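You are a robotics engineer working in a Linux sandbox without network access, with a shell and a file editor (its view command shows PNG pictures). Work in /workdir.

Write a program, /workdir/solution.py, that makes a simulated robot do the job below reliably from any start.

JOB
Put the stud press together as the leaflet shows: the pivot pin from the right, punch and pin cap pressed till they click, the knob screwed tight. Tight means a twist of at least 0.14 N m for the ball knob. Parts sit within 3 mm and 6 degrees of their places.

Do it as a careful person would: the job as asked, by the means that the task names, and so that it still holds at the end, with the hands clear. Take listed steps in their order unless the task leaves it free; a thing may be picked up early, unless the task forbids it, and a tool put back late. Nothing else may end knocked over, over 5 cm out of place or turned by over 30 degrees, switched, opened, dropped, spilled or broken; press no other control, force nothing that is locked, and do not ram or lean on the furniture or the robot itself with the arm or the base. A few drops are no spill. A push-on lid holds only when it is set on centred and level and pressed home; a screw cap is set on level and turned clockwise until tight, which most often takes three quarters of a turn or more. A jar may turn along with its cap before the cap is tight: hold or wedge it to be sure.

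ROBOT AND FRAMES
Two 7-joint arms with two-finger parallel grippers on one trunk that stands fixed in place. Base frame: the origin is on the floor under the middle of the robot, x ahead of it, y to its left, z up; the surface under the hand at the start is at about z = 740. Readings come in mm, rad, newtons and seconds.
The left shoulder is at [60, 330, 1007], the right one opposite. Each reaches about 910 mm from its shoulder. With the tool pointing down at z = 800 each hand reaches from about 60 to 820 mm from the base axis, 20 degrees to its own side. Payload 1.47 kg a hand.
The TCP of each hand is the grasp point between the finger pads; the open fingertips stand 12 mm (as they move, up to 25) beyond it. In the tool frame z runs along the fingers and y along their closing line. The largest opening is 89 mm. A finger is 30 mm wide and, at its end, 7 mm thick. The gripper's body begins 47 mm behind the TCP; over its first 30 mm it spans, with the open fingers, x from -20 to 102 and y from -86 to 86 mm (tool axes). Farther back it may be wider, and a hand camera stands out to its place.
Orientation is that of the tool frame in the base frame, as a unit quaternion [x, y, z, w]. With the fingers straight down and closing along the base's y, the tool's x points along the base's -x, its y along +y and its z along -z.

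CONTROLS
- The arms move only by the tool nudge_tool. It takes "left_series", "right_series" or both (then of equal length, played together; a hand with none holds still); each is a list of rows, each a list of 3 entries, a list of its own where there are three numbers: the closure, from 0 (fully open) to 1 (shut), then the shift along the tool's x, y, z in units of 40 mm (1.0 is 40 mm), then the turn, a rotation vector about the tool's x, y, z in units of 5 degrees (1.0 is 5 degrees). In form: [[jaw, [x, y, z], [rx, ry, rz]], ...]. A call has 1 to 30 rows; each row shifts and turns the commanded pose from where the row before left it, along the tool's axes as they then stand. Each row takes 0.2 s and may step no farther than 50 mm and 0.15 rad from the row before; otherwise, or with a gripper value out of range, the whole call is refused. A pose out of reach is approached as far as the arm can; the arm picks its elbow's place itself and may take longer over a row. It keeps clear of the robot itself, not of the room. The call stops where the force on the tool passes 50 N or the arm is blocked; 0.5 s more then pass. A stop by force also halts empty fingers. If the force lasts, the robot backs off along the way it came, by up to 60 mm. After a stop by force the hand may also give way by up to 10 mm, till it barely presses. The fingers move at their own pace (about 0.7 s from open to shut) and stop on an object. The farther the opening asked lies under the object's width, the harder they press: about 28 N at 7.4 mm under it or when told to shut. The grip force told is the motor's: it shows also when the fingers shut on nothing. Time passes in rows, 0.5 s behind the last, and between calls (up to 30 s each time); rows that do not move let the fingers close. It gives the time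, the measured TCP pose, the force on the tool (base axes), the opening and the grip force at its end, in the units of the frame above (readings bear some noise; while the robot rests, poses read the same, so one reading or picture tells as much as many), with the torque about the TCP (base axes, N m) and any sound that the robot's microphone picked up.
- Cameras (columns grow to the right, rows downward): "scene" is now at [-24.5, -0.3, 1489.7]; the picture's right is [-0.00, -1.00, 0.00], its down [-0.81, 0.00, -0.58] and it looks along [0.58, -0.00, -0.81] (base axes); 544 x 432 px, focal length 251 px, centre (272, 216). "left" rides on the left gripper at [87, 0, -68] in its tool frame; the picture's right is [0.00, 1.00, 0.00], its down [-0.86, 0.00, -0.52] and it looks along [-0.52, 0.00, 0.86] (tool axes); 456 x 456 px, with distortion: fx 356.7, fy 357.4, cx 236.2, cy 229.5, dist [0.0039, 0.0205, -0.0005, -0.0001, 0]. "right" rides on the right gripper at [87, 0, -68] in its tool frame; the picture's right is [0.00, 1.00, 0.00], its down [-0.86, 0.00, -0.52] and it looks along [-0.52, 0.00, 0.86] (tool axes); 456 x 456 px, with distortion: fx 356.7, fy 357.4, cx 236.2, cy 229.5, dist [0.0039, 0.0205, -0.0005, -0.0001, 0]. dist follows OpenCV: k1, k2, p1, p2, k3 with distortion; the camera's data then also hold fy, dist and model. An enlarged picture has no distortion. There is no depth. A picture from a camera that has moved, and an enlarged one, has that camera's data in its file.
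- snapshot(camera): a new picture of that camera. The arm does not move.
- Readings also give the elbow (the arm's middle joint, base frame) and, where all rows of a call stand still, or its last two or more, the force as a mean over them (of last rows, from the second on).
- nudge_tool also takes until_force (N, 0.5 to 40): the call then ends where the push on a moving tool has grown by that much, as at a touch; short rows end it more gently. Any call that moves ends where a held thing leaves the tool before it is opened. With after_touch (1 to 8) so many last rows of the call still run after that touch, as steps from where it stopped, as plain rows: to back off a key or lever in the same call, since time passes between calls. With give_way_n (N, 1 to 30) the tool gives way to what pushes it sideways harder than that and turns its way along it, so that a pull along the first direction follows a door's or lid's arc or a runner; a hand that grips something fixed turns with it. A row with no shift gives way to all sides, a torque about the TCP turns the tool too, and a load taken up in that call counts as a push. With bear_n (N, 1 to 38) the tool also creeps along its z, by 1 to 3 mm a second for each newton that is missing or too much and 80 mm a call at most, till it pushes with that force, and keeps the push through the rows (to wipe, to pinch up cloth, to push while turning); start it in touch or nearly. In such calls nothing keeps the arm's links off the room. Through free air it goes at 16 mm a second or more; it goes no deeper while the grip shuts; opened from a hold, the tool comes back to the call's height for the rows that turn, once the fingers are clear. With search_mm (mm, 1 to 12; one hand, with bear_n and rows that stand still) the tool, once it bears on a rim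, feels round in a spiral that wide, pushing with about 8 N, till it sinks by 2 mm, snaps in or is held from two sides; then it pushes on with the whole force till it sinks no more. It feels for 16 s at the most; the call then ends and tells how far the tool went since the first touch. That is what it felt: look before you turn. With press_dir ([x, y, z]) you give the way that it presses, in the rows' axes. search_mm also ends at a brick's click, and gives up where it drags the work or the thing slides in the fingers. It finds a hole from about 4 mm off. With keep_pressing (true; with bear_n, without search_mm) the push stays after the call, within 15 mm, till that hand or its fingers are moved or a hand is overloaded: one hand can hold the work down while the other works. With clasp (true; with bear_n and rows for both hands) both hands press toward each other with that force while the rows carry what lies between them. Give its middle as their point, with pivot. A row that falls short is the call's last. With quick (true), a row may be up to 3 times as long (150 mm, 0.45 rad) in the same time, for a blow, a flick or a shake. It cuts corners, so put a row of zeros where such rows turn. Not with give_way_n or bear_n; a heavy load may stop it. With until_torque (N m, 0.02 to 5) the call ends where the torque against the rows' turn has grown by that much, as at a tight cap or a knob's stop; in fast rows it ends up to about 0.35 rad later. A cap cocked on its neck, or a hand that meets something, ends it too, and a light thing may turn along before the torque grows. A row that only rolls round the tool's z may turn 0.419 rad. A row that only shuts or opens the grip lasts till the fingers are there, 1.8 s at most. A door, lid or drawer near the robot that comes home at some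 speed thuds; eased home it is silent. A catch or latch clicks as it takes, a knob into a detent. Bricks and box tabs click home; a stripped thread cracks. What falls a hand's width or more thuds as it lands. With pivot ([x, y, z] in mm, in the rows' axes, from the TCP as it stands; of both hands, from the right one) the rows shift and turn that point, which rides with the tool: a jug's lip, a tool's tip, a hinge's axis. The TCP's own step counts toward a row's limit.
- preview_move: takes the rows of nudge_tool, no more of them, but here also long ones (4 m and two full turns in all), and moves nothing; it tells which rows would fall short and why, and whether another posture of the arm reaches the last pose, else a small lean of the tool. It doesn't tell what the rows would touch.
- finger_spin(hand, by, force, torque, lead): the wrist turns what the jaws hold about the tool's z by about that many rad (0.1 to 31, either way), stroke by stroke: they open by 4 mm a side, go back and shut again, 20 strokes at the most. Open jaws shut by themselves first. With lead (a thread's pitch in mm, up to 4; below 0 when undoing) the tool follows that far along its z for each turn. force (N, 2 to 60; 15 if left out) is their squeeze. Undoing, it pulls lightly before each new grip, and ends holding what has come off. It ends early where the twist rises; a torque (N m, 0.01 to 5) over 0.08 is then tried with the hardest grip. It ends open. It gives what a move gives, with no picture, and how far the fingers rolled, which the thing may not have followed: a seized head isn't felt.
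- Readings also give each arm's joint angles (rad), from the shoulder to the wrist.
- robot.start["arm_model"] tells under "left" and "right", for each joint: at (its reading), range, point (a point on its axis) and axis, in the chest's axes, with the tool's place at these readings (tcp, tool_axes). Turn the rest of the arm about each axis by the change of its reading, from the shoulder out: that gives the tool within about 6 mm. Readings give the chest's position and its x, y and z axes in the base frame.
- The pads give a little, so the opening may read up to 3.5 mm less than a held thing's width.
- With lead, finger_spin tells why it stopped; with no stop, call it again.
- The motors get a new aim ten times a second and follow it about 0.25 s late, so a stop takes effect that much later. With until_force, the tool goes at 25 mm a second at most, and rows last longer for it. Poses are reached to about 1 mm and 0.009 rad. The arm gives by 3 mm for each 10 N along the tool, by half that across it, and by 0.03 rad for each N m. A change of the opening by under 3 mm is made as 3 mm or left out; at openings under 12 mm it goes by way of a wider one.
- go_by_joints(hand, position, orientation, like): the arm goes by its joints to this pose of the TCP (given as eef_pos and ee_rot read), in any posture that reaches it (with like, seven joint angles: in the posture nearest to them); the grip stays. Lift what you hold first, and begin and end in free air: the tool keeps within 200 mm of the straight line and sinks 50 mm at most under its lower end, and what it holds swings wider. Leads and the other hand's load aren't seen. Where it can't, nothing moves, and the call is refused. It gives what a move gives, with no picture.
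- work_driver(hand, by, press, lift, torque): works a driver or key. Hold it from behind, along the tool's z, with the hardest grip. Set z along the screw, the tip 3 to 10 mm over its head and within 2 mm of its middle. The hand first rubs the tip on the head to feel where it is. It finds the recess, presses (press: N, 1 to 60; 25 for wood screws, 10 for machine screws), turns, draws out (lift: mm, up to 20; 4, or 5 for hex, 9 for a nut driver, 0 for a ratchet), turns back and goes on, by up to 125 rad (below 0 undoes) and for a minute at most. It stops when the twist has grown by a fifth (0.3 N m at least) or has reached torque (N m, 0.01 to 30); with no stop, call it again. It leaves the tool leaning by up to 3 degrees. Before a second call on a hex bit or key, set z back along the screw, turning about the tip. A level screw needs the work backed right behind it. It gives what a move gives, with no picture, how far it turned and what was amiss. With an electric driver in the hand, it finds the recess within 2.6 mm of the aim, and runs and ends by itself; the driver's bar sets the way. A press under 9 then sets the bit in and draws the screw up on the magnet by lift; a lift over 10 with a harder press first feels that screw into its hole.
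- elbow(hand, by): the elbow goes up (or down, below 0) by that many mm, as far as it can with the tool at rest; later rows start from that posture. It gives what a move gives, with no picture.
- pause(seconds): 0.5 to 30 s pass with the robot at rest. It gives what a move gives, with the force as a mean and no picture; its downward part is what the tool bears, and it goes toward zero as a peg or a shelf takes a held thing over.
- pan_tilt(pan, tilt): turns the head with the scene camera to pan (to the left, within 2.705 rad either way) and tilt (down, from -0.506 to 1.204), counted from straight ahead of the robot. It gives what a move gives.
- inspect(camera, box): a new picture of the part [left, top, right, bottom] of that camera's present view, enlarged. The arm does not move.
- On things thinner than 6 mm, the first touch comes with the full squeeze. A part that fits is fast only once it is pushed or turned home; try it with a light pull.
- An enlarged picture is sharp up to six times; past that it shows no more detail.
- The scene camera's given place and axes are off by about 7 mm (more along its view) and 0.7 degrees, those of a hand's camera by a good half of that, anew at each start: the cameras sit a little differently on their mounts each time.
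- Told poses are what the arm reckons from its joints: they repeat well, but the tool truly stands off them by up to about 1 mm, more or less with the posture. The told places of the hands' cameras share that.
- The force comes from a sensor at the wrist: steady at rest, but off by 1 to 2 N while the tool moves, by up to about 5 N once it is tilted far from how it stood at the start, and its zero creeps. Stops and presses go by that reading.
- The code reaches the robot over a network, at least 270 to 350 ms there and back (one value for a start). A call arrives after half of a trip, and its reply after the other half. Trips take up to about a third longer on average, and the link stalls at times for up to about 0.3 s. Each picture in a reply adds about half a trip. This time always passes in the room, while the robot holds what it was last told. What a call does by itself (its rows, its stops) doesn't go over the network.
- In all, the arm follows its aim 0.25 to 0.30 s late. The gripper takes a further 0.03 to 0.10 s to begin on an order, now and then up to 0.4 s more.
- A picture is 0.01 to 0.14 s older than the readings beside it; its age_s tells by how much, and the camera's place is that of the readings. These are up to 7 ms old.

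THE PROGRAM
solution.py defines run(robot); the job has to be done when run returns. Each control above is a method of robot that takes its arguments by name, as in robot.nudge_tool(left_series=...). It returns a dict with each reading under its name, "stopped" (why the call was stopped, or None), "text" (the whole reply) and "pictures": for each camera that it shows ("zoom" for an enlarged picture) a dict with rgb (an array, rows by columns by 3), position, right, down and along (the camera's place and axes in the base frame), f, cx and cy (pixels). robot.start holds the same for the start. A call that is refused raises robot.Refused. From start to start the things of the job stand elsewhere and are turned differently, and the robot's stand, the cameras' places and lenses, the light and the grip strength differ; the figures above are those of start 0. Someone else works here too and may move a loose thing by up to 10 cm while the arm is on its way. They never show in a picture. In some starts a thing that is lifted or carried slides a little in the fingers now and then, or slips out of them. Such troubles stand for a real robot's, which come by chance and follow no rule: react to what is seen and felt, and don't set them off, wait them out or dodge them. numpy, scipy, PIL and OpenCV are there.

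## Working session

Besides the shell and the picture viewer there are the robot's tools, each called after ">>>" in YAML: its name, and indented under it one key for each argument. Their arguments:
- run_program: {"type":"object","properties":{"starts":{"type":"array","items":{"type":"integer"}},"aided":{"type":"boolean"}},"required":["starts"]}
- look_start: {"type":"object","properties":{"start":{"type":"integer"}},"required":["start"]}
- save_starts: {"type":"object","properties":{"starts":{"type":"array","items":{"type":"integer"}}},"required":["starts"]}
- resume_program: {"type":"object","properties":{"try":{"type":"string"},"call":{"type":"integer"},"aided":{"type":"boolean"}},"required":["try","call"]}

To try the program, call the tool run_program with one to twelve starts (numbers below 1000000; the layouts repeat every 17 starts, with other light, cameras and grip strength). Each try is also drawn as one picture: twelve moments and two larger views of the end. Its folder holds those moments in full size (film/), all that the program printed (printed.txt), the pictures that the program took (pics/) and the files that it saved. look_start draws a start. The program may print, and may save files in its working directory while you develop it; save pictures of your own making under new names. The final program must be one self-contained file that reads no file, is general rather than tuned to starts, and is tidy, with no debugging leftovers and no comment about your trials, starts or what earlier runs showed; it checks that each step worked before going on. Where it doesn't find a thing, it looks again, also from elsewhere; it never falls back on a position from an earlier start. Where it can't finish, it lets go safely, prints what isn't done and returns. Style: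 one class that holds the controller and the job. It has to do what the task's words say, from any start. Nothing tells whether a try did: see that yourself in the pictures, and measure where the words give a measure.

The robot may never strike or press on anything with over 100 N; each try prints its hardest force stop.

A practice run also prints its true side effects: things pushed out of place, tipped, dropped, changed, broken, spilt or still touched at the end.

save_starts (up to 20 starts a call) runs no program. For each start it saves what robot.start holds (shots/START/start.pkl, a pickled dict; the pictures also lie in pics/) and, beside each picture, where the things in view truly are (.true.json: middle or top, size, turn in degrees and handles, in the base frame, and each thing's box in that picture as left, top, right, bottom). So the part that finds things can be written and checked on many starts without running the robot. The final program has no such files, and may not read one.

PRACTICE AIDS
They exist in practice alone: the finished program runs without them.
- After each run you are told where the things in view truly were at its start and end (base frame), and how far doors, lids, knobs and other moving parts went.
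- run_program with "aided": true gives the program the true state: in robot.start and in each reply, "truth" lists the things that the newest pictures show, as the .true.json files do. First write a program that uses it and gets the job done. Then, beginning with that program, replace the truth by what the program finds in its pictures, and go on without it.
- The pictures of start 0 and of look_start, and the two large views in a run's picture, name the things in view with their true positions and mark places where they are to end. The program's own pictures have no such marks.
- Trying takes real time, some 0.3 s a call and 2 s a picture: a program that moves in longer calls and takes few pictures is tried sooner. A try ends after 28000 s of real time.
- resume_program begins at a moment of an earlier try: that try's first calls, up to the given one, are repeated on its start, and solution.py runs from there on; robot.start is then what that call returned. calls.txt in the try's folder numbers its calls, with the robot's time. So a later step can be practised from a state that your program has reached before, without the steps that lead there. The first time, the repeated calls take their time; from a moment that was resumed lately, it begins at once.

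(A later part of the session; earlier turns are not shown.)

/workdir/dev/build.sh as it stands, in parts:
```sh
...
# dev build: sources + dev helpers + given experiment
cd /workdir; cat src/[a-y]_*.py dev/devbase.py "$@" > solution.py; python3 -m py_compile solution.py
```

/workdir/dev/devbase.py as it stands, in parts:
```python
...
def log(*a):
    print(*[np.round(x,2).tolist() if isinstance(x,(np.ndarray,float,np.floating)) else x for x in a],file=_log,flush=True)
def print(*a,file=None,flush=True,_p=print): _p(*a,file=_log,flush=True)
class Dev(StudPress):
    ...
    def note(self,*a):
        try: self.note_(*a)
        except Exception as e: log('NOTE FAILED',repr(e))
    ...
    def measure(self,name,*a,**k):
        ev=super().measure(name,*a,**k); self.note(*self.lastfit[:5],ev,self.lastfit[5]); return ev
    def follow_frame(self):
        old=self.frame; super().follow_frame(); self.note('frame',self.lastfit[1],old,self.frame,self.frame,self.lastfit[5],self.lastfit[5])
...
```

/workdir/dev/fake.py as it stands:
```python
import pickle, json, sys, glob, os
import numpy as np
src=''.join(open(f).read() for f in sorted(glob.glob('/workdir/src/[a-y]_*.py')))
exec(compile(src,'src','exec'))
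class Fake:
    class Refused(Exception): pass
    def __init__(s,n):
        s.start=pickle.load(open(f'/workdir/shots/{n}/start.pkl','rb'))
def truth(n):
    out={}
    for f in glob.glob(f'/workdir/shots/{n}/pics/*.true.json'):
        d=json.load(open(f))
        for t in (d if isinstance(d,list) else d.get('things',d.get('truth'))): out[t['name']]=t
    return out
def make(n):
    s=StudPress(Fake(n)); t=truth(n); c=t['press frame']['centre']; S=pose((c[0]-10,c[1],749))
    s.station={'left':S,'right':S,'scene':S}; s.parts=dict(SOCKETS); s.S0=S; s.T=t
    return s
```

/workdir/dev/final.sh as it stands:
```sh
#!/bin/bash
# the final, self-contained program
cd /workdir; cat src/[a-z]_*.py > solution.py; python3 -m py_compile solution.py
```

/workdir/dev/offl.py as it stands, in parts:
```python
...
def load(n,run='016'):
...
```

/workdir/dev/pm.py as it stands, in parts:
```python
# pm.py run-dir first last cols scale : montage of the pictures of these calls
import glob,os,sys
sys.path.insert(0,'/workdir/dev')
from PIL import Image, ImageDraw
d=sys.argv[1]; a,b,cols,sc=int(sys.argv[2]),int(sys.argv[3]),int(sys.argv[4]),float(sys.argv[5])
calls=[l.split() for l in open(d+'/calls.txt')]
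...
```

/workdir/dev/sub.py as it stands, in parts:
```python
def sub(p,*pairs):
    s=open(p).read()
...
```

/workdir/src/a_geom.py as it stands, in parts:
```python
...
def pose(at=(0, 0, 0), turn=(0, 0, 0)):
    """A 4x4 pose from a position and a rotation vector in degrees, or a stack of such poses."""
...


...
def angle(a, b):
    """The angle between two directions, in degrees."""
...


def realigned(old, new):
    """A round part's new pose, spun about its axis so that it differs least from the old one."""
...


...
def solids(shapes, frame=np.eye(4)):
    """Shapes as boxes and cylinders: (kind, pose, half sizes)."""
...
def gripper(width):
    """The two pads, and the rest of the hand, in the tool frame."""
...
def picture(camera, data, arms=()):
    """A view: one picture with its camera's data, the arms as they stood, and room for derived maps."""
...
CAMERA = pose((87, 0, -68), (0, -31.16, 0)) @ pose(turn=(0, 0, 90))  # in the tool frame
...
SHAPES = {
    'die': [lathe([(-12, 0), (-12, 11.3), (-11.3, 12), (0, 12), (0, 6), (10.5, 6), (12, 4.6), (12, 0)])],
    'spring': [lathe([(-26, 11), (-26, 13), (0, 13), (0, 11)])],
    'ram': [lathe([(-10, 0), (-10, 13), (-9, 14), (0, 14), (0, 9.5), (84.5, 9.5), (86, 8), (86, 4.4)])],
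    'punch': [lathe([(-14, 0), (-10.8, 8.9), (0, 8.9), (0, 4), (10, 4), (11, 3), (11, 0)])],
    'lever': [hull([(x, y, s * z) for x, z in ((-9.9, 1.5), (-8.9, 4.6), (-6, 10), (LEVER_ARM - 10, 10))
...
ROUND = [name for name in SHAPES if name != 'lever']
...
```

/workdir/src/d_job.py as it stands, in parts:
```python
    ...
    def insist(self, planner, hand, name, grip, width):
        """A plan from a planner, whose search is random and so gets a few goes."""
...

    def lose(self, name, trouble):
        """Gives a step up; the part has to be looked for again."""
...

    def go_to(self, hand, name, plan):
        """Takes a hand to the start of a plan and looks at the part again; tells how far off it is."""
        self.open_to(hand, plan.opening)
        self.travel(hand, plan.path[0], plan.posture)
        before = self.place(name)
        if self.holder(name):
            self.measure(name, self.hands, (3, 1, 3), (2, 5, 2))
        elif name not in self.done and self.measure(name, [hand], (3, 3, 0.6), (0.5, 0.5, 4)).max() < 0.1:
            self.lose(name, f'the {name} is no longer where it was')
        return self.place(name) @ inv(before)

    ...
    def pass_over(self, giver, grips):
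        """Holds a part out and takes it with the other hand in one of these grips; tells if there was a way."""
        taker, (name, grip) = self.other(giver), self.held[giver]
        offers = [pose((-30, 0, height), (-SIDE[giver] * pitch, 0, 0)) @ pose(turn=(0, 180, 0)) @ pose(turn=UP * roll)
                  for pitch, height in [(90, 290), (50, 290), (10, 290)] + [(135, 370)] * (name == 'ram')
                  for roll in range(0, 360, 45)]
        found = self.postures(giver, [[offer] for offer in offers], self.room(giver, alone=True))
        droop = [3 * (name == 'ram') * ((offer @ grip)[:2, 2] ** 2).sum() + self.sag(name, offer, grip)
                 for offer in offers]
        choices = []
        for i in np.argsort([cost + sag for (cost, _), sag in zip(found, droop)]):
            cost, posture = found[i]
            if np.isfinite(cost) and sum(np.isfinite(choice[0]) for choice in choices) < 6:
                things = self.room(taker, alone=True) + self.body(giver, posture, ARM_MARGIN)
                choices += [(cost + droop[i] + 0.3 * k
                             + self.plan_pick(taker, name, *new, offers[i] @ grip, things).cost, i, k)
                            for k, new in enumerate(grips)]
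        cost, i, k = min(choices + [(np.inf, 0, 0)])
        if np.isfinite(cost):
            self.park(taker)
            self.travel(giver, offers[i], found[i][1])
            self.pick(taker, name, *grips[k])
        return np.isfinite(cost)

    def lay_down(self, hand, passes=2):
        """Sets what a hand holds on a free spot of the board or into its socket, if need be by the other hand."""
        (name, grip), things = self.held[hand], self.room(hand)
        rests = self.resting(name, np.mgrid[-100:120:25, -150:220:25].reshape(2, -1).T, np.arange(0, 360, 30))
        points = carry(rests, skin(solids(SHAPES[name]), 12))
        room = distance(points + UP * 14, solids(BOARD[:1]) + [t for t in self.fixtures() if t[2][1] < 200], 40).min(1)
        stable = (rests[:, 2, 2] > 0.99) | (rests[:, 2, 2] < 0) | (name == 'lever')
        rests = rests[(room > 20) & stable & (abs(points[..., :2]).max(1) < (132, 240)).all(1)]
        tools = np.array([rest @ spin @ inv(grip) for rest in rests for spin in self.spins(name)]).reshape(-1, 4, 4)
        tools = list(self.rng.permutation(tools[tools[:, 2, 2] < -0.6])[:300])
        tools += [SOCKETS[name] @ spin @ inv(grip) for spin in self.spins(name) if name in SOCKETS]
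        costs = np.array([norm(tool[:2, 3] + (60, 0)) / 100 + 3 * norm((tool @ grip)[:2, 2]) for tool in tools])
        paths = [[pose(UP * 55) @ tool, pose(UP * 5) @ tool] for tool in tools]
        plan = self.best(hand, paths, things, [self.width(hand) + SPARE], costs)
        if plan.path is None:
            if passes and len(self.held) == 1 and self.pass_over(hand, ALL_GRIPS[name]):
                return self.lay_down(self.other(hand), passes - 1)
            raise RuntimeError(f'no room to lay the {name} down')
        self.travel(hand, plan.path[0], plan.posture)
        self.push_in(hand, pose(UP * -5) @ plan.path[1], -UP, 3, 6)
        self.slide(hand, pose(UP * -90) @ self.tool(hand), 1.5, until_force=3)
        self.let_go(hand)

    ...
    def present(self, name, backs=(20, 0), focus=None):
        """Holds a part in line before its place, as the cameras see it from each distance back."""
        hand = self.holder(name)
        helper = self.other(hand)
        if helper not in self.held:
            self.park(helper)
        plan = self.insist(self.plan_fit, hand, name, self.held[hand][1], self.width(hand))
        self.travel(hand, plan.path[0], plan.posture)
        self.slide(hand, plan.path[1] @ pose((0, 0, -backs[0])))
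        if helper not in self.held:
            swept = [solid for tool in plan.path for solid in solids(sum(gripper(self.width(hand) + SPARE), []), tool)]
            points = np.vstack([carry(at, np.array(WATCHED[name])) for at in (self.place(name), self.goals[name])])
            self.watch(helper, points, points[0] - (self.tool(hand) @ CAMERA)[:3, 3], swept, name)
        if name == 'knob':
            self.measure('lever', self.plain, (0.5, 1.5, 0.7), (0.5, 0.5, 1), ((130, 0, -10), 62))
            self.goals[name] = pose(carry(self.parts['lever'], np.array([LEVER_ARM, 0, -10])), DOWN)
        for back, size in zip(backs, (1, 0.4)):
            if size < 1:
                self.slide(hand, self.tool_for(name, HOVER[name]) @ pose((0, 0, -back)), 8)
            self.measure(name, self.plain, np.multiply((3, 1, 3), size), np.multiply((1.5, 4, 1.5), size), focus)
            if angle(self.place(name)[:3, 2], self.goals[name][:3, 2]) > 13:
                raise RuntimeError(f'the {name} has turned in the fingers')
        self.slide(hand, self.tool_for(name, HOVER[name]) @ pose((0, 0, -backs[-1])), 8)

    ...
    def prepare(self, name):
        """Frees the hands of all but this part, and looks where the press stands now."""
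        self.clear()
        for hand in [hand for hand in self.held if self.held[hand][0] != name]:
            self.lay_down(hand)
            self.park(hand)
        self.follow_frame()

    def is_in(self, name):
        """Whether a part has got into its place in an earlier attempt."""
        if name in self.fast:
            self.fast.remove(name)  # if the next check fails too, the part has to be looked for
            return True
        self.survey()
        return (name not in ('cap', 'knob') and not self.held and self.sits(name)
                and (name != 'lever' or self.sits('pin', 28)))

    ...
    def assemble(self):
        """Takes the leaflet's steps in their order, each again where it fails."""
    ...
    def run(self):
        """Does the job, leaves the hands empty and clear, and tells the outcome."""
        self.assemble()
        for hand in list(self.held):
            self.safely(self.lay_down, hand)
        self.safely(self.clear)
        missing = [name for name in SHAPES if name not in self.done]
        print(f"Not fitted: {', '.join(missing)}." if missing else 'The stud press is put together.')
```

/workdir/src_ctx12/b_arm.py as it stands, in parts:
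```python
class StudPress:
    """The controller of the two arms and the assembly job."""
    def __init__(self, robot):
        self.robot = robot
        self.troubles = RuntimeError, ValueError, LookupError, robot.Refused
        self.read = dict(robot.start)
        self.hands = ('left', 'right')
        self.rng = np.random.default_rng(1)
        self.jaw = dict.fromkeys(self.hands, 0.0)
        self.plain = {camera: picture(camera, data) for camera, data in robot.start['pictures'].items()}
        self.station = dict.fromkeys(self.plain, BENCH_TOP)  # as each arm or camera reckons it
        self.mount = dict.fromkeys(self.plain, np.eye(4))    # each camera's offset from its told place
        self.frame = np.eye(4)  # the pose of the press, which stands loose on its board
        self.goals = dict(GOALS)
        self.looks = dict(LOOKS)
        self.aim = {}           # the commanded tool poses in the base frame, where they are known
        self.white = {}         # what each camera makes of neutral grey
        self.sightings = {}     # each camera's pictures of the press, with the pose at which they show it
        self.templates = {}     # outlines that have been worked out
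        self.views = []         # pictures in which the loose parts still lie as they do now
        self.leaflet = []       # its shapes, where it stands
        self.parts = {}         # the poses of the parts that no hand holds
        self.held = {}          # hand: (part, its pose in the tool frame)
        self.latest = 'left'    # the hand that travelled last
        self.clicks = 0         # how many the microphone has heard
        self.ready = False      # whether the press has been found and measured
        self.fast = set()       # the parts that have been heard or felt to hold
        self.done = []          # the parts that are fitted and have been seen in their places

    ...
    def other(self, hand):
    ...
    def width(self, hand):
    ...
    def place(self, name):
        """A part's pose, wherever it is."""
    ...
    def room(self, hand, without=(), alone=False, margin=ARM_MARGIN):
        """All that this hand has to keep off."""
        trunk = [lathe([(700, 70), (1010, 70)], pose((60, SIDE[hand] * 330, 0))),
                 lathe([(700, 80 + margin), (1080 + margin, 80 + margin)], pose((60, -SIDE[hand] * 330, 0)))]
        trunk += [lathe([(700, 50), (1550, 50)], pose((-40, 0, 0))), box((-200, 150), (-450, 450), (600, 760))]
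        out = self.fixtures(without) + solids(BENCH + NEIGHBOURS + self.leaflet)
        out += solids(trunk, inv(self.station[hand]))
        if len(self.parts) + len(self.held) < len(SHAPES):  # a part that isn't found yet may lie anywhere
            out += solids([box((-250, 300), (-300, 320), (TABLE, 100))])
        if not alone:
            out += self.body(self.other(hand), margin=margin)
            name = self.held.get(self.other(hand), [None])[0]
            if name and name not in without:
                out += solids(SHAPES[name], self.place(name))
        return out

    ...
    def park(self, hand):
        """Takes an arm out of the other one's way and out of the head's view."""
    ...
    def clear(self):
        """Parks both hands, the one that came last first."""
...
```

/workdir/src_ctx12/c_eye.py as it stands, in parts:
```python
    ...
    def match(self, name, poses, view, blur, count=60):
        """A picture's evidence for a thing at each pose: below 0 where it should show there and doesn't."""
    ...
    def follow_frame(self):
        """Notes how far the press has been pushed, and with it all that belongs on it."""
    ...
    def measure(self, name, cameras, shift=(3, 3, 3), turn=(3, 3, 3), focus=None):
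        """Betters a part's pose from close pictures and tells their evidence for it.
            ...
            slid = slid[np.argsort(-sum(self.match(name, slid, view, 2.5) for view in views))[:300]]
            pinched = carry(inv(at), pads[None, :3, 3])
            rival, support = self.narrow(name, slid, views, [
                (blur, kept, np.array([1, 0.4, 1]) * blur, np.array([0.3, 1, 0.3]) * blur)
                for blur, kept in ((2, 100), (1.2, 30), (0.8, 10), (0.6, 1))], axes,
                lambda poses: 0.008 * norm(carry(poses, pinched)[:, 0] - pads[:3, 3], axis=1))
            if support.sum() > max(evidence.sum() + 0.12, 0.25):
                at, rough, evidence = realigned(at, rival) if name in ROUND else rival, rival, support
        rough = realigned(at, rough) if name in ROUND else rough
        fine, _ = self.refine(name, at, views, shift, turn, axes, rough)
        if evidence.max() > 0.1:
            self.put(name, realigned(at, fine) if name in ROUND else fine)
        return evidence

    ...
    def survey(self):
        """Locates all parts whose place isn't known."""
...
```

View /tmp/m.png

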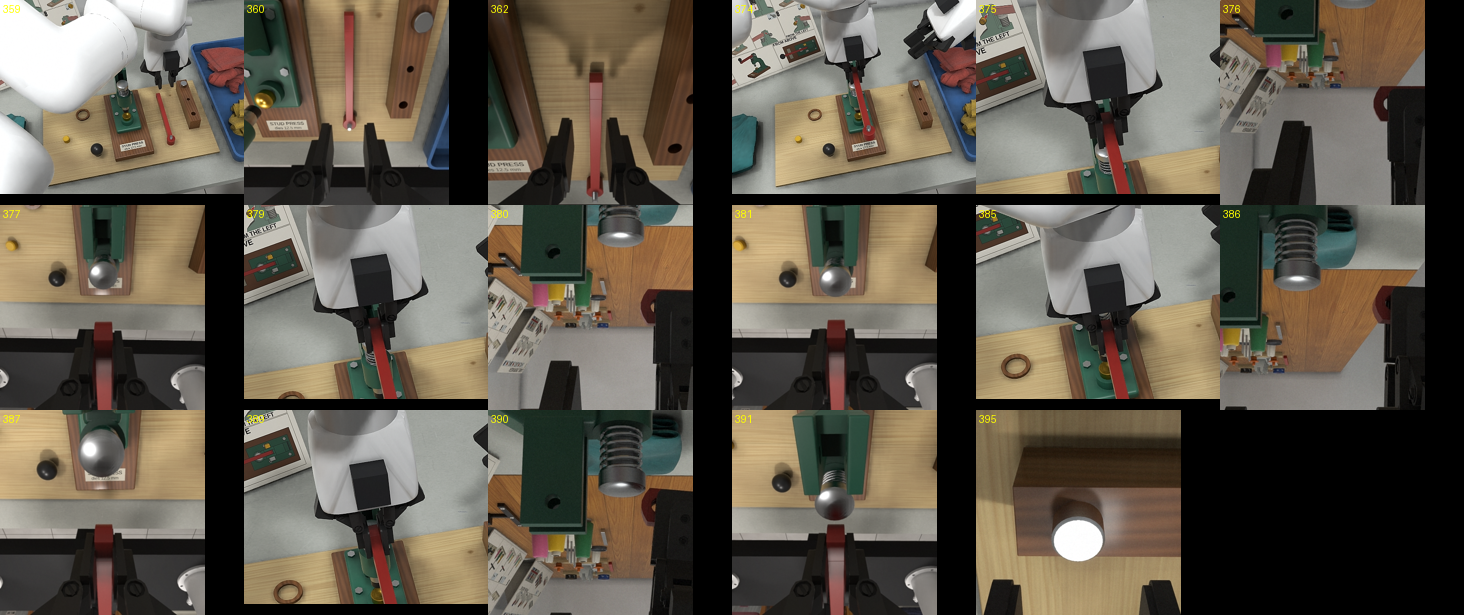

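```bash
cd /workdir && cat > /tmp/ed.py <<'EOF'
exec(open('dev/sub.py').read())
sub('src/c_eye.py',
("""        rough = realigned(at, rough) if name in ROUND else rough
""","""        if name == 'lever' and name not in self.done:  # its long edges still match when it is shifted along them
            shifts = np.arange(-110, 111, 2)
            slid = rough @ pose(shifts[:, None] * (1, 0, 0))
            scores = sum(self.match(name, slid, view, 1.5, 200) for view in views)
            self.lengthwise = shifts, scores
            if scores.max() > scores[abs(shifts) < 12].max() + 0.04:
                at = rough = slid[scores.argmax()]
        rough = realigned(at, rough) if name in ROUND else rough
"""))
sub('src/d_job.py',
("""        elif name not in self.done and self.measure(name, [hand], (3, 3, 0.6), (0.5, 0.5, 4)).max() < 0.1:
            self.lose(name, f'the {name} is no longer where it was')
""","""        elif name not in self.done:
            seen = self.measure(name, [hand], (3, 3, 0.6), (0.5, 0.5, 4)).max() > 0.1
            if not seen or norm((self.place(name) - before)[:3, 3]) > 20:
                self.lose(name, f'the {name} is no longer where it was')
"""),
("""        taker, (name, grip) = self.other(giver), self.held[giver]
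""","""        taker, (name, grip) = self.other(giver), self.held[giver]
        if taker in self.held:
            return False
"""),
("if passes and len(self.held) == 1 and self.pass_over","if passes and self.pass_over"),
("""            if angle(self.place(name)[:3, 2], self.goals[name][:3, 2]) > 13:
                raise RuntimeError(f'the {name} has turned in the fingers')
""","""            if (angle(self.place(name)[:3, 2], self.goals[name][:3, 2]) > 13
                    or norm((self.held[hand][1] - grip)[:3, 3]) > 25):
                raise RuntimeError(f'the {name} has moved in the fingers')
"""),
("""        helper = self.other(hand)
        if helper not in self.held:
            self.park(helper)
        plan = self.insist(self.plan_fit, hand, name, self.held[hand][1], self.width(hand))
""","""        helper, grip = self.other(hand), self.held[hand][1]
        if helper not in self.held:
            self.park(helper)
        plan = self.insist(self.plan_fit, hand, name, grip, self.width(hand))
"""),
("""        \"\"\"Frees the hands of all but this part, and looks where the press stands now.\"\"\"
        self.clear()
        for hand in [hand for hand in self.held if self.held[hand][0] != name]:
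            self.lay_down(hand)
            self.park(hand)
        self.follow_frame()
""","""        \"\"\"Looks where the press and the parts are now, and frees the hands of all but this part.\"\"\"
        self.clear()
        self.follow_frame()
        self.survey()
        for hand in [hand for hand in self.held if self.held[hand][0] != name]:
            self.lay_down(hand)
            self.clear()
"""),
("""        self.survey()
        return (name not in ('cap', 'knob')""","""        return (name not in ('cap', 'knob')"""),
("""        self.assemble()
        for hand""","""        self.assemble()
        self.searching = False
        for hand"""),
)
sub('src/b_arm.py',
("""        self.ready = False      # whether the press has been found and measured
""","""        self.ready = False      # whether the press has been found and measured
        self.searching = True   # whether parts that aren't found yet are still to be looked for
"""),
("""        if len(self.parts) + len(self.held) < len(SHAPES):  # a part that isn't found yet may lie anywhere
""","""        if self.searching and len(self.parts) + len(self.held) < len(SHAPES):  # a missing part may lie anywhere
"""))
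EOF
python /tmp/ed.py; grep -n "fast" src/*.py | grep -v "yet fast"; grep -n "survey()" src/*.py
```

```text
src/b_arm.py:30:        self.fast = set()       # the parts that have been heard or felt to hold
src/d_job.py:382:            self.fast.add(name)
src/d_job.py:420:        self.fast.add(name)
src/d_job.py:447:        self.fast.update([name, 'pin'])
src/d_job.py:476:        self.fast.add(name)
src/d_job.py:540:        if name in self.fast:
src/d_job.py:541:            self.fast.remove(name)  # if the next check fails too, the part has to be looked for
src/d_job.py:533:        self.survey()
```

```bash
cd /workdir && cat > /tmp/ed.py <<'EOF'
exec(open('dev/sub.py').read())
sub('src/d_job.py',
("""        \"\"\"Looks where the press and the parts are now, and frees the hands of all but this part.\"\"\"
        self.clear()
        self.follow_frame()
        self.survey()
        for hand in [hand for hand in self.held if self.held[hand][0] != name]:
""","""        \"\"\"Looks where the press stands now, and frees the hands of all but this part.\"\"\"
        self.clear()
        self.follow_frame()
        for hand in [hand for hand in self.held if self.held[hand][0] != name]:
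            self.survey()
"""),
("""        return (name not in ('cap', 'knob')""","""        self.survey()
        return (name not in ('cap', 'knob')"""))
sub('dev/devbase.py',
("""        ev=super().measure(name,*a,**k); self.note(*self.lastfit[:5],ev,self.lastfit[5]); return ev
""","""        self.lengthwise=None; ev=super().measure(name,*a,**k); self.note(*self.lastfit[:5],ev,self.lastfit[5])
        if self.lengthwise:
            sh,sc=self.lengthwise; log('   LENGTH best',sh[sc.argmax()],'near',sc[abs(sh)<12].max(),'far',sc[abs(sh)>=12].max(),sc[::5].round(2).tolist())
        return ev
"""))
EOF
python /tmp/ed.py; python - <<'EOF'
import re
for r in ('050','051'):
    import glob
    for d in sorted(glob.glob(f'/workdir/runs/{r}_start*')):
        print(d[-12:], [l.strip()[:110] for l in open(d+'/log.txt') if re.match(r'  M\d+ lever l ',l)][:2])
EOF
dev/build.sh dev/e8.py
```

```text
/050_start71 ['M66 lever l at [-126.8, -155.1, 9.8] ax [0.002, 0.002, -1.0] d [1.3, -0.2, -0.1] 0.1 r-f 0.4 ev [0.36] sh [0.8', 'M70 lever l at [-126.5, -153.1, 9.8] ax [0.003, -0.002, -1.0] d [1.3, -0.5, 0.0] 0.2 r-f 0.1 ev [0.37] sh [0.9']
/050_start78 ['M31 lever l at [89.7, -115.3, 9.8] ax [-0.0, -0.0, -1.0] d [-0.4, -0.4, -0.2] 0.0 r-f 0.3 ev [0.47] sh [0.91] ']
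/050_start86 ['M29 lever l at [13.4, -133.9, 10.1] ax [-0.001, -0.001, -1.0] d [-0.7, 0.1, 0.1] 0.0 r-f 0.3 ev [0.49] sh [0.8']
/050_start87 ['M29 lever l at [161.7, -124.6, 9.8] ax [0.001, -0.0, -1.0] d [-1.2, -0.6, -0.3] 0.0 r-f 0.4 ev [0.4] sh [0.91]']
/050_start93 ["M29 lever l at [7.8, -142.9, 10.0] ax [-0.003, 0.0, -1.0] d [-0.1, 0.0, 0.3] 0.2 r-f 0.2 ev [0.49] sh [0.9] ('"]
051_start101 ['M31 lever l at [90.1, -115.0, 9.9] ax [-0.001, -0.002, -1.0] d [0.3, -0.1, -0.0] 0.2 r-f 0.4 ev [0.48] sh [0.8']
/051_start87 ['M29 lever l at [161.6, -124.7, 9.9] ax [0.001, 0.0, -1.0] d [-1.3, -0.7, -0.2] 0.1 r-f 0.6 ev [0.39] sh [0.92]']
/051_start93 ['M31 lever l at [7.7, -143.1, 10.0] ax [-0.004, 0.0, -1.0] d [-0.4, -0.0, 0.3] 0.2 r-f 0.2 ev [0.48] sh [0.89] ']
/051_start94 ['M29 lever l at [89.8, -115.1, 10.1] ax [0.002, -0.003, -1.0] d [-0.1, -0.1, -0.1] 0.2 r-f 0.1 ev [0.49] sh [0.']
/051_start99 ['M32 lever l at [90.1, -115.1, 10.0] ax [-0.001, -0.001, -1.0] d [0.1, -0.2, 0.1] 0.1 r-f 0.2 ev [0.5] sh [0.9]']
```

>>> run_program:
  starts: [1003,1007,94,1006]
  aided: true

```text
start 1003: the program ran to its end; ended at 1072 s after 519 calls; force stops 0; side effects: none; picture: runs/053_start1003/film.png
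truly, at the start (base frame, mm): cup die middle [450.0, -235.0, 791.0], turned -90.0 degrees; return spring middle [640.0, 61.0, 752.0], turned -87.0 degrees; press ram middle [516.0, 111.0, 797.0], turned -79.0 degrees; press lever middle [477.0, -155.0, 765.0], turned -90.0 degrees; pivot pin middle [560.0, -235.0, 777.0], turned 90.0 degrees; stud punch middle [505.0, -235.0, 792.0], turned -90.0 degrees; pin cap middle [463.0, 137.0, 756.0], turned -43.0 degrees; ball knob middle [403.0, 54.0, 768.0], turned -170.0 degrees; press frame middle [480.0, -40.0, 857.0], turned -90.0 degrees; press board middle [475.0, -40.0, 765.0], turned -90.0 degrees; yellow t-shirt middle [410.0, -427.0, 766.0], its own corners (two of the hem, then the upper outer ends) [[466.0, -382.0, 760.0], [464.0, -414.0, 745.0], [407.0, -399.0, 745.0], [464.0, -531.0, 745.0]], the middle of its top edge [376.0, -443.0, 748.0], 23% lying open; folded teal t-shirt middle [485.0, 336.0, 770.0], turned -89.0 degrees; shirt tray middle [520.0, -435.0, 760.0], turned -90.0 degrees; folded teal t-shirt middle [491.0, 342.0, 750.0], turned -91.0 degrees; red t-shirt middle [636.0, -427.0, 767.0], its own corners (two of the hem, then the upper outer ends) [[725.0, -408.0, 746.0], [654.0, -349.0, 759.0], [580.0, -340.0, 755.0], [671.0, -529.0, 745.0]], the middle of its top edge [528.0, -395.0, 758.0], 24% lying open
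truly, at the end (base frame, mm): return spring middle [470.0, -42.0, 920.0], turned 79.0 degrees; press ram middle [471.0, -42.0, 895.0], turned -91.0 degrees; press lever middle [424.0, -43.0, 958.0], turned -90.0 degrees; pin cap middle [508.0, -19.0, 954.0], turned 0.0 degrees; ball knob middle [342.0, -43.0, 980.0], turned 131.0 degrees; yellow t-shirt middle [410.0, -427.0, 766.0], its own corners (two of the hem, then the upper outer ends) [[466.0, -382.0, 760.0], [464.0, -414.0, 745.0], [407.0, -399.0, 745.0], [464.0, -531.0, 745.0]], the middle of its top edge [376.0, -443.0, 748.0], 23% lying open; folded teal t-shirt middle [485.0, 336.0, 770.0], turned -89.0 degrees; folded teal t-shirt middle [491.0, 342.0, 750.0], turned -91.0 degrees; shirt tray middle [520.0, -435.0, 760.0], turned -90.0 degrees

start 1007: the program ran to its end; ended at 1252 s after 620 calls; force stops 0; side effects: none; picture: runs/053_start1007/film.png
truly, at the start (base frame, mm): cup die middle [400.0, -135.0, 791.0], turned -90.0 degrees; return spring middle [301.0, 283.0, 762.0], turned -23.0 degrees; press ram middle [539.0, 207.0, 797.0], turned -136.0 degrees; press lever middle [427.0, -55.0, 765.0], turned -90.0 degrees; pivot pin middle [510.0, -135.0, 777.0], turned 90.0 degrees; stud punch middle [455.0, -135.0, 792.0], turned -90.0 degrees; pin cap middle [415.0, 288.0, 756.0], turned 16.0 degrees; ball knob middle [432.0, 239.0, 768.0], turned 162.0 degrees; press frame middle [430.0, 60.0, 857.0], turned -90.0 degrees; press board middle [425.0, 60.0, 765.0], turned -90.0 degrees; yellow t-shirt middle [360.0, -327.0, 766.0], its own corners (two of the hem, then the upper outer ends) [[416.0, -282.0, 760.0], [414.0, -314.0, 745.0], [357.0, -299.0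, 745.0], [414.0, -431.0, 745.0]], the middle of its top edge [326.0, -343.0, 748.0], 23% lying open; shirt tray middle [470.0, -335.0, 760.0], turned -90.0 degrees
truly, at the end (base frame, mm): return spring middle [420.0, 59.0, 920.0], turned -7.0 degrees; press ram middle [420.0, 59.0, 895.0], turned 1.0 degrees; press lever middle [375.0, 59.0, 958.0], turned -89.0 degrees; pivot pin middle [458.0, 58.0, 954.0], turned 1.0 degrees; pin cap middle [458.0, 82.0, 954.0], turned 1.0 degrees; ball knob middle [293.0, 58.0, 980.0], turned 156.0 degrees; folded teal t-shirt middle [435.0, 436.0, 770.0], turned -89.0 degrees; yellow t-shirt middle [360.0, -327.0, 766.0], its own corners (two of the hem, then the upper outer ends) [[416.0, -282.0, 760.0], [414.0, -314.0, 745.0], [357.0, -299.0, 745.0], [414.0, -431.0, 745.0]], the middle of its top edge [326.0, -343.0, 748.0], 23% lying open; folded teal t-shirt middle [441.0, 442.0, 750.0], turned -91.0 degrees; address label middle [533.0, -585.0, 815.0], turned -90.0 degrees; shirt tray middle [470.0, -335.0, 760.0], turned -90.0 degrees; brown mailer left inner wall middle [365.0, -631.0, 741.0], turned to 0.0 degrees (shut 90.0, open 0.0); red t-shirt middle [585.0, -327.0, 767.0], its own corners (two of the hem, then the upper outer ends) [[675.0, -308.0, 746.0], [604.0, -249.0, 759.0], [530.0, -240.0, 755.0], [621.0, -429.0, 745.0]], the middle of its top edge [478.0, -295.0, 758.0], 24% lying open; label feeder middle [576.0, -585.0, 777.0], turned -90.0 degrees
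truly, parts that move: brown mailer left inner wall turns from 90 (shut) to 0 (open) degrees: 0 at the start, 0 to 0 on the way, 0 at the end

start 94: the program ran to its end; ended at 1002 s after 483 calls; force stops 0; side effects: none; picture: runs/053_start94/film.png
truly, at the start (base frame, mm): cup die middle [400.0, -135.0, 791.0], turned -90.0 degrees; return spring middle [309.0, 245.0, 762.0], turned -35.0 degrees; press ram middle [612.0, 200.0, 782.0], turned 156.0 degrees; press lever middle [426.0, -55.0, 765.0], turned -90.0 degrees; pivot pin middle [510.0, -135.0, 777.0], turned 90.0 degrees; stud punch middle [455.0, -135.0, 792.0], turned -90.0 degrees; pin cap middle [373.0, 218.0, 756.0], turned 91.0 degrees; ball knob middle [296.0, 159.0, 768.0], turned 26.0 degrees; press frame middle [430.0, 60.0, 857.0], turned -90.0 degrees; folded teal t-shirt middle [435.0, 436.0, 770.0], turned -89.0 degrees; press board middle [425.0, 60.0, 765.0], turned -90.0 degrees; yellow t-shirt middle [360.0, -327.0, 766.0], its own corners (two of the hem, then the upper outer ends) [[416.0, -282.0, 760.0], [413.0, -314.0, 745.0], [357.0, -299.0, 745.0], [414.0, -431.0, 745.0]], the middle of its top edge [326.0, -343.0, 748.0], 23% lying open; folded teal t-shirt middle [441.0, 441.0, 750.0], turned -91.0 degrees; shirt tray middle [470.0, -335.0, 760.0], turned -90.0 degrees; red t-shirt middle [585.0, -328.0, 767.0], its own corners (two of the hem, then the upper outer ends) [[674.0, -308.0, 746.0], [604.0, -249.0, 759.0], [530.0, -240.0, 755.0], [620.0, -429.0, 745.0]], the middle of its top edge [478.0, -295.0, 758.0], 24% lying open; stud press leaflet middle [737.0, 343.0, 873.0], turned -99.0 degrees
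truly, at the end (base frame, mm): press ram middle [420.0, 58.0, 895.0], turned 79.0 degrees; press lever middle [375.0, 58.0, 958.0], turned -90.0 degrees; pivot pin middle [458.0, 57.0, 954.0], turned 0.0 degrees; pin cap middle [458.0, 81.0, 954.0], turned -180.0 degrees; ball knob middle [293.0, 57.0, 980.0], turned 79.0 degrees; folded teal t-shirt middle [435.0, 436.0, 770.0], turned -89.0 degrees; yellow t-shirt middle [360.0, -327.0, 766.0], its own corners (two of the hem, then the upper outer ends) [[416.0, -282.0, 760.0], [413.0, -314.0, 745.0], [357.0, -299.0, 745.0], [414.0, -431.0, 745.0]], the middle of its top edge [326.0, -343.0, 748.0], 23% lying open; folded teal t-shirt middle [441.0, 441.0, 750.0], turned -91.0 degrees; address label middle [533.0, -585.0, 815.0], turned -90.0 degrees; shirt tray middle [470.0, -335.0, 760.0], turned -90.0 degrees; brown mailer left inner wall middle [365.0, -631.0, 741.0], turned to 0.0 degrees (shut 90.0, open 0.0); red t-shirt middle [585.0, -328.0, 767.0], its own corners (two of the hem, then the upper outer ends) [[674.0, -308.0, 746.0], [604.0, -249.0, 759.0], [530.0, -240.0, 755.0], [620.0, -429.0, 745.0]], the middle of its top edge [478.0, -295.0, 758.0], 24% lying open; label feeder middle [576.0, -585.0, 777.0], turned -90.0 degrees
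truly, parts that move: brown mailer left inner wall turns from 90 (shut) to 0 (open) degrees: 0 at the start, 0 to 0 on the way, 0 at the end

start 1006: the program ran to its end; ended at 1214 s after 616 calls; force stops 0; side effects: none; picture: runs/053_start1006/film.png
truly, at the start (base frame, mm): cup die middle [450.0, -235.0, 791.0], turned -90.0 degrees; return spring middle [347.0, 101.0, 762.0], turned -147.0 degrees; press ram middle [673.0, 196.0, 752.0], turned 105.0 degrees; press lever middle [425.0, -187.0, 765.0], turned 95.0 degrees; pivot pin middle [560.0, -235.0, 777.0], turned 90.0 degrees; stud punch middle [505.0, -235.0, 792.0], turned -90.0 degrees; pin cap middle [430.0, 110.0, 756.0], turned 60.0 degrees; ball knob middle [483.0, 56.0, 768.0], turned -88.0 degrees; press frame middle [480.0, -40.0, 857.0], turned -90.0 degrees; press board middle [475.0, -40.0, 765.0], turned -90.0 degrees; yellow t-shirt middle [410.0, -427.0, 766.0], its own corners (two of the hem, then the upper outer ends) [[466.0, -382.0, 760.0], [464.0, -414.0, 745.0], [407.0, -399.0, 745.0], [464.0, -531.0, 745.0]], the middle of its top edge [376.0, -443.0, 748.0], 23% lying open; folded teal t-shirt middle [485.0, 336.0, 770.0], turned -89.0 degrees; folded teal t-shirt middle [491.0, 342.0, 750.0], turned -91.0 degrees; shirt tray middle [520.0, -435.0, 760.0], turned -90.0 degrees; red t-shirt middle [636.0, -427.0, 767.0], its own corners (two of the hem, then the upper outer ends) [[725.0, -408.0, 746.0], [654.0, -349.0, 759.0], [580.0, -340.0, 755.0], [671.0, -529.0, 745.0]], the middle of its top edge [528.0, -395.0, 758.0], 24% lying open
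truly, at the end (base frame, mm): return spring middle [471.0, -42.0, 920.0], turned -138.0 degrees; press ram middle [471.0, -42.0, 895.0], turned -78.0 degrees; press lever middle [425.0, -43.0, 958.0], turned -89.0 degrees; pivot pin middle [509.0, -43.0, 954.0], turned 1.0 degrees; pin cap middle [509.0, -19.0, 954.0], turned -179.0 degrees; ball knob middle [343.0, -45.0, 980.0], turned -21.0 degrees; yellow t-shirt middle [410.0, -427.0, 766.0], its own corners (two of the hem, then the upper outer ends) [[466.0, -382.0, 760.0], [464.0, -414.0, 745.0], [407.0, -399.0, 745.0], [464.0, -531.0, 745.0]], the middle of its top edge [376.0, -443.0, 748.0], 23% lying open; folded teal t-shirt middle [485.0, 336.0, 770.0], turned -89.0 degrees; folded teal t-shirt middle [491.0, 342.0, 750.0], turned -91.0 degrees; shirt tray middle [520.0, -435.0, 760.0], turned -90.0 degrees
```

```bash
cd /workdir; for d in runs/053_*; do echo == $d; grep -n "^At the\|^While\|stands a\|put together\|Not fitted" $d/log.txt; grep "LENGTH" $d/log.txt | awk '{printf "%s:%s/%s ", $3,$5,$7}'; echo; done; grep LENGTH runs/053_start1003/log.txt | head -4
```

```text
== runs/053_start1003
584:The knob stands a twist of 0.32 N m.
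593:The stud press is put together.
0:0.62/0.4 0:0.72/0.51 0:0.63/0.46 0:0.63/0.53 2:0.56/0.47 0:1.01/0.56 
== runs/053_start1006
159:At the ram: no hand can take the ram.
360:At the punch: the punch doesn't click.
697:The knob stands a twist of 0.26 N m.
706:The stud press is put together.
0:0.43/0.28 -4:0.52/0.44 -4:0.59/0.56 -4:0.49/0.47 0:0.48/0.45 0:0.92/0.46 
== runs/053_start1007
186:At the ram: the ram slipped out.
458:At the lever: the pin slipped out.
701:The knob stands a twist of 0.22 N m.
712:The stud press is put together.
0:0.57/0.41 0:0.6/0.47 0:0.59/0.49 0:0.61/0.53 0:0.41/0.38 0:0.63/0.49 0:0.65/0.55 -16:0.53/0.54 0:0.5/0.48 0:1.02/0.56 
== runs/053_start94
546:The knob stands a twist of 0.22 N m.
557:The stud press is put together.
0:0.58/0.39 0:0.65/0.41 0:0.63/0.43 0:0.59/0.49 0:0.53/0.4 0:1.01/0.57 
   LENGTH best 0 near 0.62 far 0.4 [0.13, 0.12, 0.11, 0.11, 0.19, 0.14, 0.17, 0.2, 0.38, 0.36, 0.36, 0.62, 0.33, 0.35, 0.22, 0.06, 0.05, 0.13, 0.0, -0.01, 0.03, 0.03, 0.04]
   LENGTH best 0 near 0.72 far 0.51 [-0.03, 0.26, 0.24, 0.26, 0.32, 0.35, 0.34, 0.35, 0.42, 0.42, 0.43, 0.72, 0.49, 0.26, 0.25, 0.24, 0.3, 0.25, 0.22, 0.17, 0.17, 0.15, 0.08]
   LENGTH best 0 near 0.63 far 0.46 [0.19, 0.24, 0.22, 0.29, 0.3, 0.28, 0.25, 0.25, 0.32, 0.39, 0.33, 0.63, 0.42, 0.28, 0.3, 0.23, 0.3, 0.25, 0.24, 0.2, 0.2, 0.18, 0.05]
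   LENGTH best 0 near 0.63 far 0.53 [-0.03, 0.26, 0.3, 0.37, 0.33, 0.31, 0.34, 0.39, 0.47, 0.49, 0.44, 0.63, 0.52, 0.36, 0.3, 0.27, 0.32, 0.32, 0.3, 0.24, 0.06, 0.25, 0.08]
```

```bash
cd /workdir; cat > /tmp/t.py <<'EOF'
exec(open('/workdir/dev/offl.py').read())
d=pickle.load(open('runs/053_start1003/s_punch.pkl','rb'))
s=StudPress(Fake(0)); s.__dict__.update({k:v for k,v in d.items() if k not in('plain','views')})
calls=[l.split() for l in open('runs/052_start1003/calls.txt')]
ins=[int(c[0]) for c in calls if c[3]=='inspect']
pics=sorted(glob.glob('runs/052_start1003/pics/*_zoom.png'),key=lambda f:int(os.path.basename(f).split('_')[0]))
m=dict(zip(ins,pics))
def view(c,cam):
    j=json.load(open(m[c][:-4]+'.json')); j['rgb']=np.array(Image.open(m[c]).convert('RGB'))
    v=picture(cam,j); return v
v=view(362,'left'); v.arms=solids(sum(gripper(24),[]),v.told@inv(CAMERA))
at=s.parts['lever']; print(at[:3,3])
for dy in (-3,-2,-1,0,1,2,3):
    sh=np.arange(-110,111,2); sc=s.match('lever',pose((0,dy,0))@at@pose(sh[:,None]*(1,0,0)),v,1.5,200); print(dy,sh[sc.argmax()],sc.max().round(2),sc[abs(sh)<20].max().round(2))
s.look=lambda *a:v
print(s.measure('lever',['left'],(3,3,0.6),(0.5,0.5,4)), s.parts['lever'][:3,3], s.lengthwise[1][::4])
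EOF
python /tmp/t.py; python - <<'EOF'
import glob,re
for d in sorted(glob.glob('/workdir/runs/053*')):
    out=[]
    for l in open(d+'/log.txt'):
        if 'LENGTH' in l:
            a=eval(l[l.index('['):]); near=float(l.split()[4]); out.append(round(near-max(a[:10]+a[13:]),2))
    print(d[-6:],out)
EOF
sed -n 325,362p runs/053_start1006/log.txt | cut -c1-220
```

```text
[  89.94 -114.87   10.  ]
-3 -110 -0.08 -0.15
-2 -110 -0.08 -0.17
-1 -110 -0.08 -0.17
0 -110 -0.08 -0.15
1 -110 -0.08 -0.15
2 -110 -0.08 -0.15
3 -110 -0.08 -0.15
[0.18] [  31.68 -121.13    9.27] [-0.07 -0.07 -0.07 -0.07 -0.07 -0.07 -0.11  0.02 -0.11 -0.    0.02  0.06  0.04  0.19  0.13  0.14  0.19  0.28  0.26  0.3   0.31  0.44  0.38  0.2   0.2   0.24  0.23  0.17]
rt1003 [0.24, 0.3, 0.24, 0.14, 0.19, 0.47]
rt1006 [0.17, 0.09, 0.06, 0.03, 0.05, 0.46]
rt1007 [0.2, 0.18, 0.19, 0.12, 0.17, 0.16, 0.17, 0.05, 0.02, 0.51]
tart94 [0.23, 0.26, 0.21, 0.12, 0.22, 0.47]
#290 t544 go_by r [-107.9, -87.5, 124.7] w 17.2 F [0.3, -0.6, 0.5]  ('dq', 0.02, [0.3, 0.9, 1.0, 2.5, -1.7, 2.4, 1.5]) 
#291 t546 go_by r [-136.3, 12.1, 154.8] w 17.2 F [0.1, -0.2, -0.2]  ('dq', 0.05, [0.0, 1.0, 1.4, 2.7, -2.2, 2.4, 2.6]) 
#292 inspect scene
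#293 t548 go_by r [-61.9, 0.1, 84.2] w 17.2 F [-0.0, -0.5, 0.2]  ('dq', 0.05, [-0.0, 1.1, 1.0, 2.6, -2.6, 2.3, 2.5]) 
#294 inspect scene
#295 t550 nudge r [-47.5, 0.2, 83.5] w 17.2 F [-0.2, -0.6, 0.6]   
#296 t553 go_by l [-218.6, 141.8, 344.2] w 20.0 F [-0.1, 0.1, 0.7]  ('dq', 0.02, [1.3, -0.5, -0.8, 2.2, 0.4, 1.7, -1.8]) 
#297 t556 go_by l [-12.1, 84.6, 150.5] w 20.0 F [-0.2, 0.8, 0.3]  ('dq', 0.06, [1.1, 0.2, -0.9, 2.4, 1.6, 1.1, -1.2]) 
#298 inspect scene
#299 inspect scene
#300 inspect right
#301 inspect left
  M32 punch srl at [-29.8, -1.2, 101.9] ax [0.004, -0.004, 1.0] d [0.0, -1.4, 0.2] 0.3 r-f 0.4 ev [0.14, 0.18, 0.21] sh [0.85, 0.87, 0.81] ('true', [-30.0, -1.0, 100.0], 179)
#302 t561 nudge r [-47.1, 1.2, 83.8] w 17.2 F [-0.3, -0.6, 0.4]   
#303 t562 nudge l [-12.3, 84.2, 151.0] w 40.0 F [0.0, 0.7, -0.0]   
#304 t564 go_by l [-21.5, 192.0, 323.8] w 40.0 F [-0.2, 0.4, 0.3]  ('dq', 0.02, [1.0, -0.5, -0.9, 2.4, 0.8, 1.0, -0.5]) 
#305 t566 go_by l [-0.0, -0.2, 265.3] w 40.0 F [0.0, 0.4, -0.1]  ('dq', 0.06, [1.5, 0.4, -1.0, 1.6, 0.3, 1.4, 0.5]) 
#306 inspect scene
#307 t568 nudge l [0.1, 0.3, 244.8] w 40.0 F [0.0, 0.6, 0.3]   
#308 t571 nudge l [0.4, 0.2, 209.2] w 40.0 F [0.0, 0.5, 0.4] {'until_force': 7}  
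#309 t572 nudge l [0.3, 0.0, 209.7] w 28.1 F [-0.1, 0.4, 0.8]   
#310 t573 nudge l [-0.1, 0.2, 228.9] w 28.1 F [-0.1, 0.4, -2.2]   
#311 t576 nudge r [-16.9, 1.6, 83.6] w 17.2 F [-0.3, -0.4, 0.6] {'until_force': 6}  
#312 t579 nudge l [0.1, 0.4, 212.9] w 28.1 F [-0.3, 0.3, -1.1] {'until_force': 4}  stopped in row 12 (left hand): the force on the tool changed by as much as was asked; the commanded pose now lies on the row's line, as f
   idle r [-17.3, 1.3, 82.3] moved [-0.4, -0.3, -1.3] F [-0.1, -0.6, 0.6]
#313 t580 nudge l [0.1, -0.1, 219.8] w 28.1 F [-0.2, 0.4, -2.1]   
#313 t580 nudge r [-17.2, 1.4, 80.3] w 17.2 F [-0.1, -0.7, 0.4]   
#314 t581 nudge l [0.5, -1.3, 207.1] w 27.6 F [1.4, -2.5, -2.0]   
#314 t581 nudge r [-17.0, 0.5, 84.5] w 17.2 F [-1.2, -4.4, 1.4]   
#315 t583 nudge l [0.6, 0.7, 228.3] w 27.6 F [1.3, -2.5, -3.9]   
   idle r [-17.2, 1.2, 82.3] moved [-0.2, 0.7, -2.2] F [0.4, -0.9, 0.3]
#316 t584 nudge r [-46.9, 1.2, 83.6] w 17.2 F [0.4, -1.0, 0.2]   
#317 t586 nudge l [0.8, 0.6, 213.3] w 27.6 F [0.5, -0.7, -2.3] {'until_force': 4}  stopped in row 5 (left hand): the force on the tool changed by as much as was asked; the commanded pose now lies on the row's line, as fa
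#318 t587 nudge l [0.4, 1.3, 214.0] w 40.0 F [0.0, 0.5, 0.3]   
#319 t589 nudge l [0.6, 1.3, 263.9] w 40.0 F [0.1, 0.5, 0.4]   
At the punch: the punch doesn't click.
#320 t592 nudge l [0.3, 1.3, 308.1] w 40.0 F [-0.1, 0.8, 0.1] {'until_force': 12}  
#321 t595 go_by l [-86.8, 234.6, 419.2] w 40.0 F [0.0, 0.1, 0.4]  ('dq', 0.05, [1.4, -0.4, -0.8, 1.7, -0.2, 1.8, -0.9]) 
```

```bash
cd /workdir && cat > /tmp/ed.py <<'EOF'
exec(open('dev/sub.py').read())
sub('src/c_eye.py',
("""            self.lengthwise = shifts, scores
            if scores.max() > scores[abs(shifts) < 12].max() + 0.04:
""","""            if scores.max() > scores[abs(shifts) < 12].max() + 0.08:
"""))
sub('dev/devbase.py',
("""        self.lengthwise=None; ev=super().measure(name,*a,**k); self.note(*self.lastfit[:5],ev,self.lastfit[5])
        if self.lengthwise:
            sh,sc=self.lengthwise; log('   LENGTH best',sh[sc.argmax()],'near',sc[abs(sh)<12].max(),'far',sc[abs(sh)>=12].max(),sc[::5].round(2).tolist())
        return ev
""","""        ev=super().measure(name,*a,**k); self.note(*self.lastfit[:5],ev,self.lastfit[5]); return ev
"""))
EOF
python /tmp/ed.py; sed -i 's/, s.lengthwise\[1\]\[::4\]//' /tmp/t.py; python /tmp/t.py | tail -1; export OMP_NUM_THREADS=1; (timeout 200 python dev/kinsim.py 14 15 16 > /tmp/a.txt 2>&1 &); timeout 200 python dev/kinslip.py 3000 100 lever; cat /tmp/a.txt; dev/final.sh
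```

```text
[0.18] [  31.68 -121.13    9.27]
ok 3000 lever L13 l0[lever 180 [7, -122]]l0[lever -90 [160, -21]]>[12, 22]r8l4r0 10 {'no hand can take the lever.': 1}
ok 3001 lever L5 l2[lever 90 [142, -31]]>[0, -25]l7[lever 180 [16, -89]]l0[lever 180 [51, -101]]l0r0 10 {'no hand can take the lever.': 1}
ok 3002 lever L7 l0r0 3 
ok 3003 lever L16 l0r0[pin 0 [-67, -139]]v[-108, -100]l5r0v[90, -195]l0r0 12 
ok 3004 lever L5 l2[lever -90 [30, -105]]r8[lever 180 [-29, -83]]l2[lever 180 [-103, -139]]l0r0 9 
ok 3005 lever L9 l0[lever 90 [52, 98]]l6r0 5 
ok 3006 lever L2 l2[lever 180 [34, -110]]l0r0 5 
ok 3007 lever L16 l0r0[pin 0 [-20, -148]][lever 90 [-124, 163]]l5r0v[90, -195]l6r0 11 
FAIL 3008 lever L13 l0[lever 180 [140, -15]]>[0, 25]>[6, -24]>[0, 25]>[0, -25]>[0, 25]>[0, -25]>[0, 25] 10 {'no hand can take the lever.': 7}
ok 3009 lever L4 l0[lever 180 [51, -97]]l1[lever 180 [26, -127]]l0r0[pin 0 [137, -235]]v[-108, -100]l5r0v[90, -195]l0r0 15 
ok 3010 lever L16 l0[lever 90 [-60, 77]]>[-75, 0]l6r0 7 {'no hand can take the lever.': 1}
FAIL 3011 lever L15 l0[lever 90 [144, -59]]l7[lever 180 [142, 88]]l0[lever 90 [141, -29]]>[0, 25]>[0, 25]>[0, -25]>[0, 25]>[0, -25] 12 {'no hand can take the lever.': 5}
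The knob stands a twist of 1.00 N m.
14 die:l0:3 spring:l0:4 ram:r1l0:5 punch:r1l5r0l0:10 lever:l0r0:4 cap:r13l0:11 knob:l0:3 288 40
The knob stands a twist of 1.00 N m.
15 die:r0:2 spring:l1:4 ram:l1r0:5 punch:r1l5r0l0:10 lever:l0r0:3 cap:l0:5 knob:l0:2 256 32
The knob stands a twist of 1.00 N m.
16 die:r0:3 spring:l1:4 ram:l1r0:5 punch:r1l5r0l0:11 lever:l0r0:4 cap:l0:5 knob:l0:3 268 35
```

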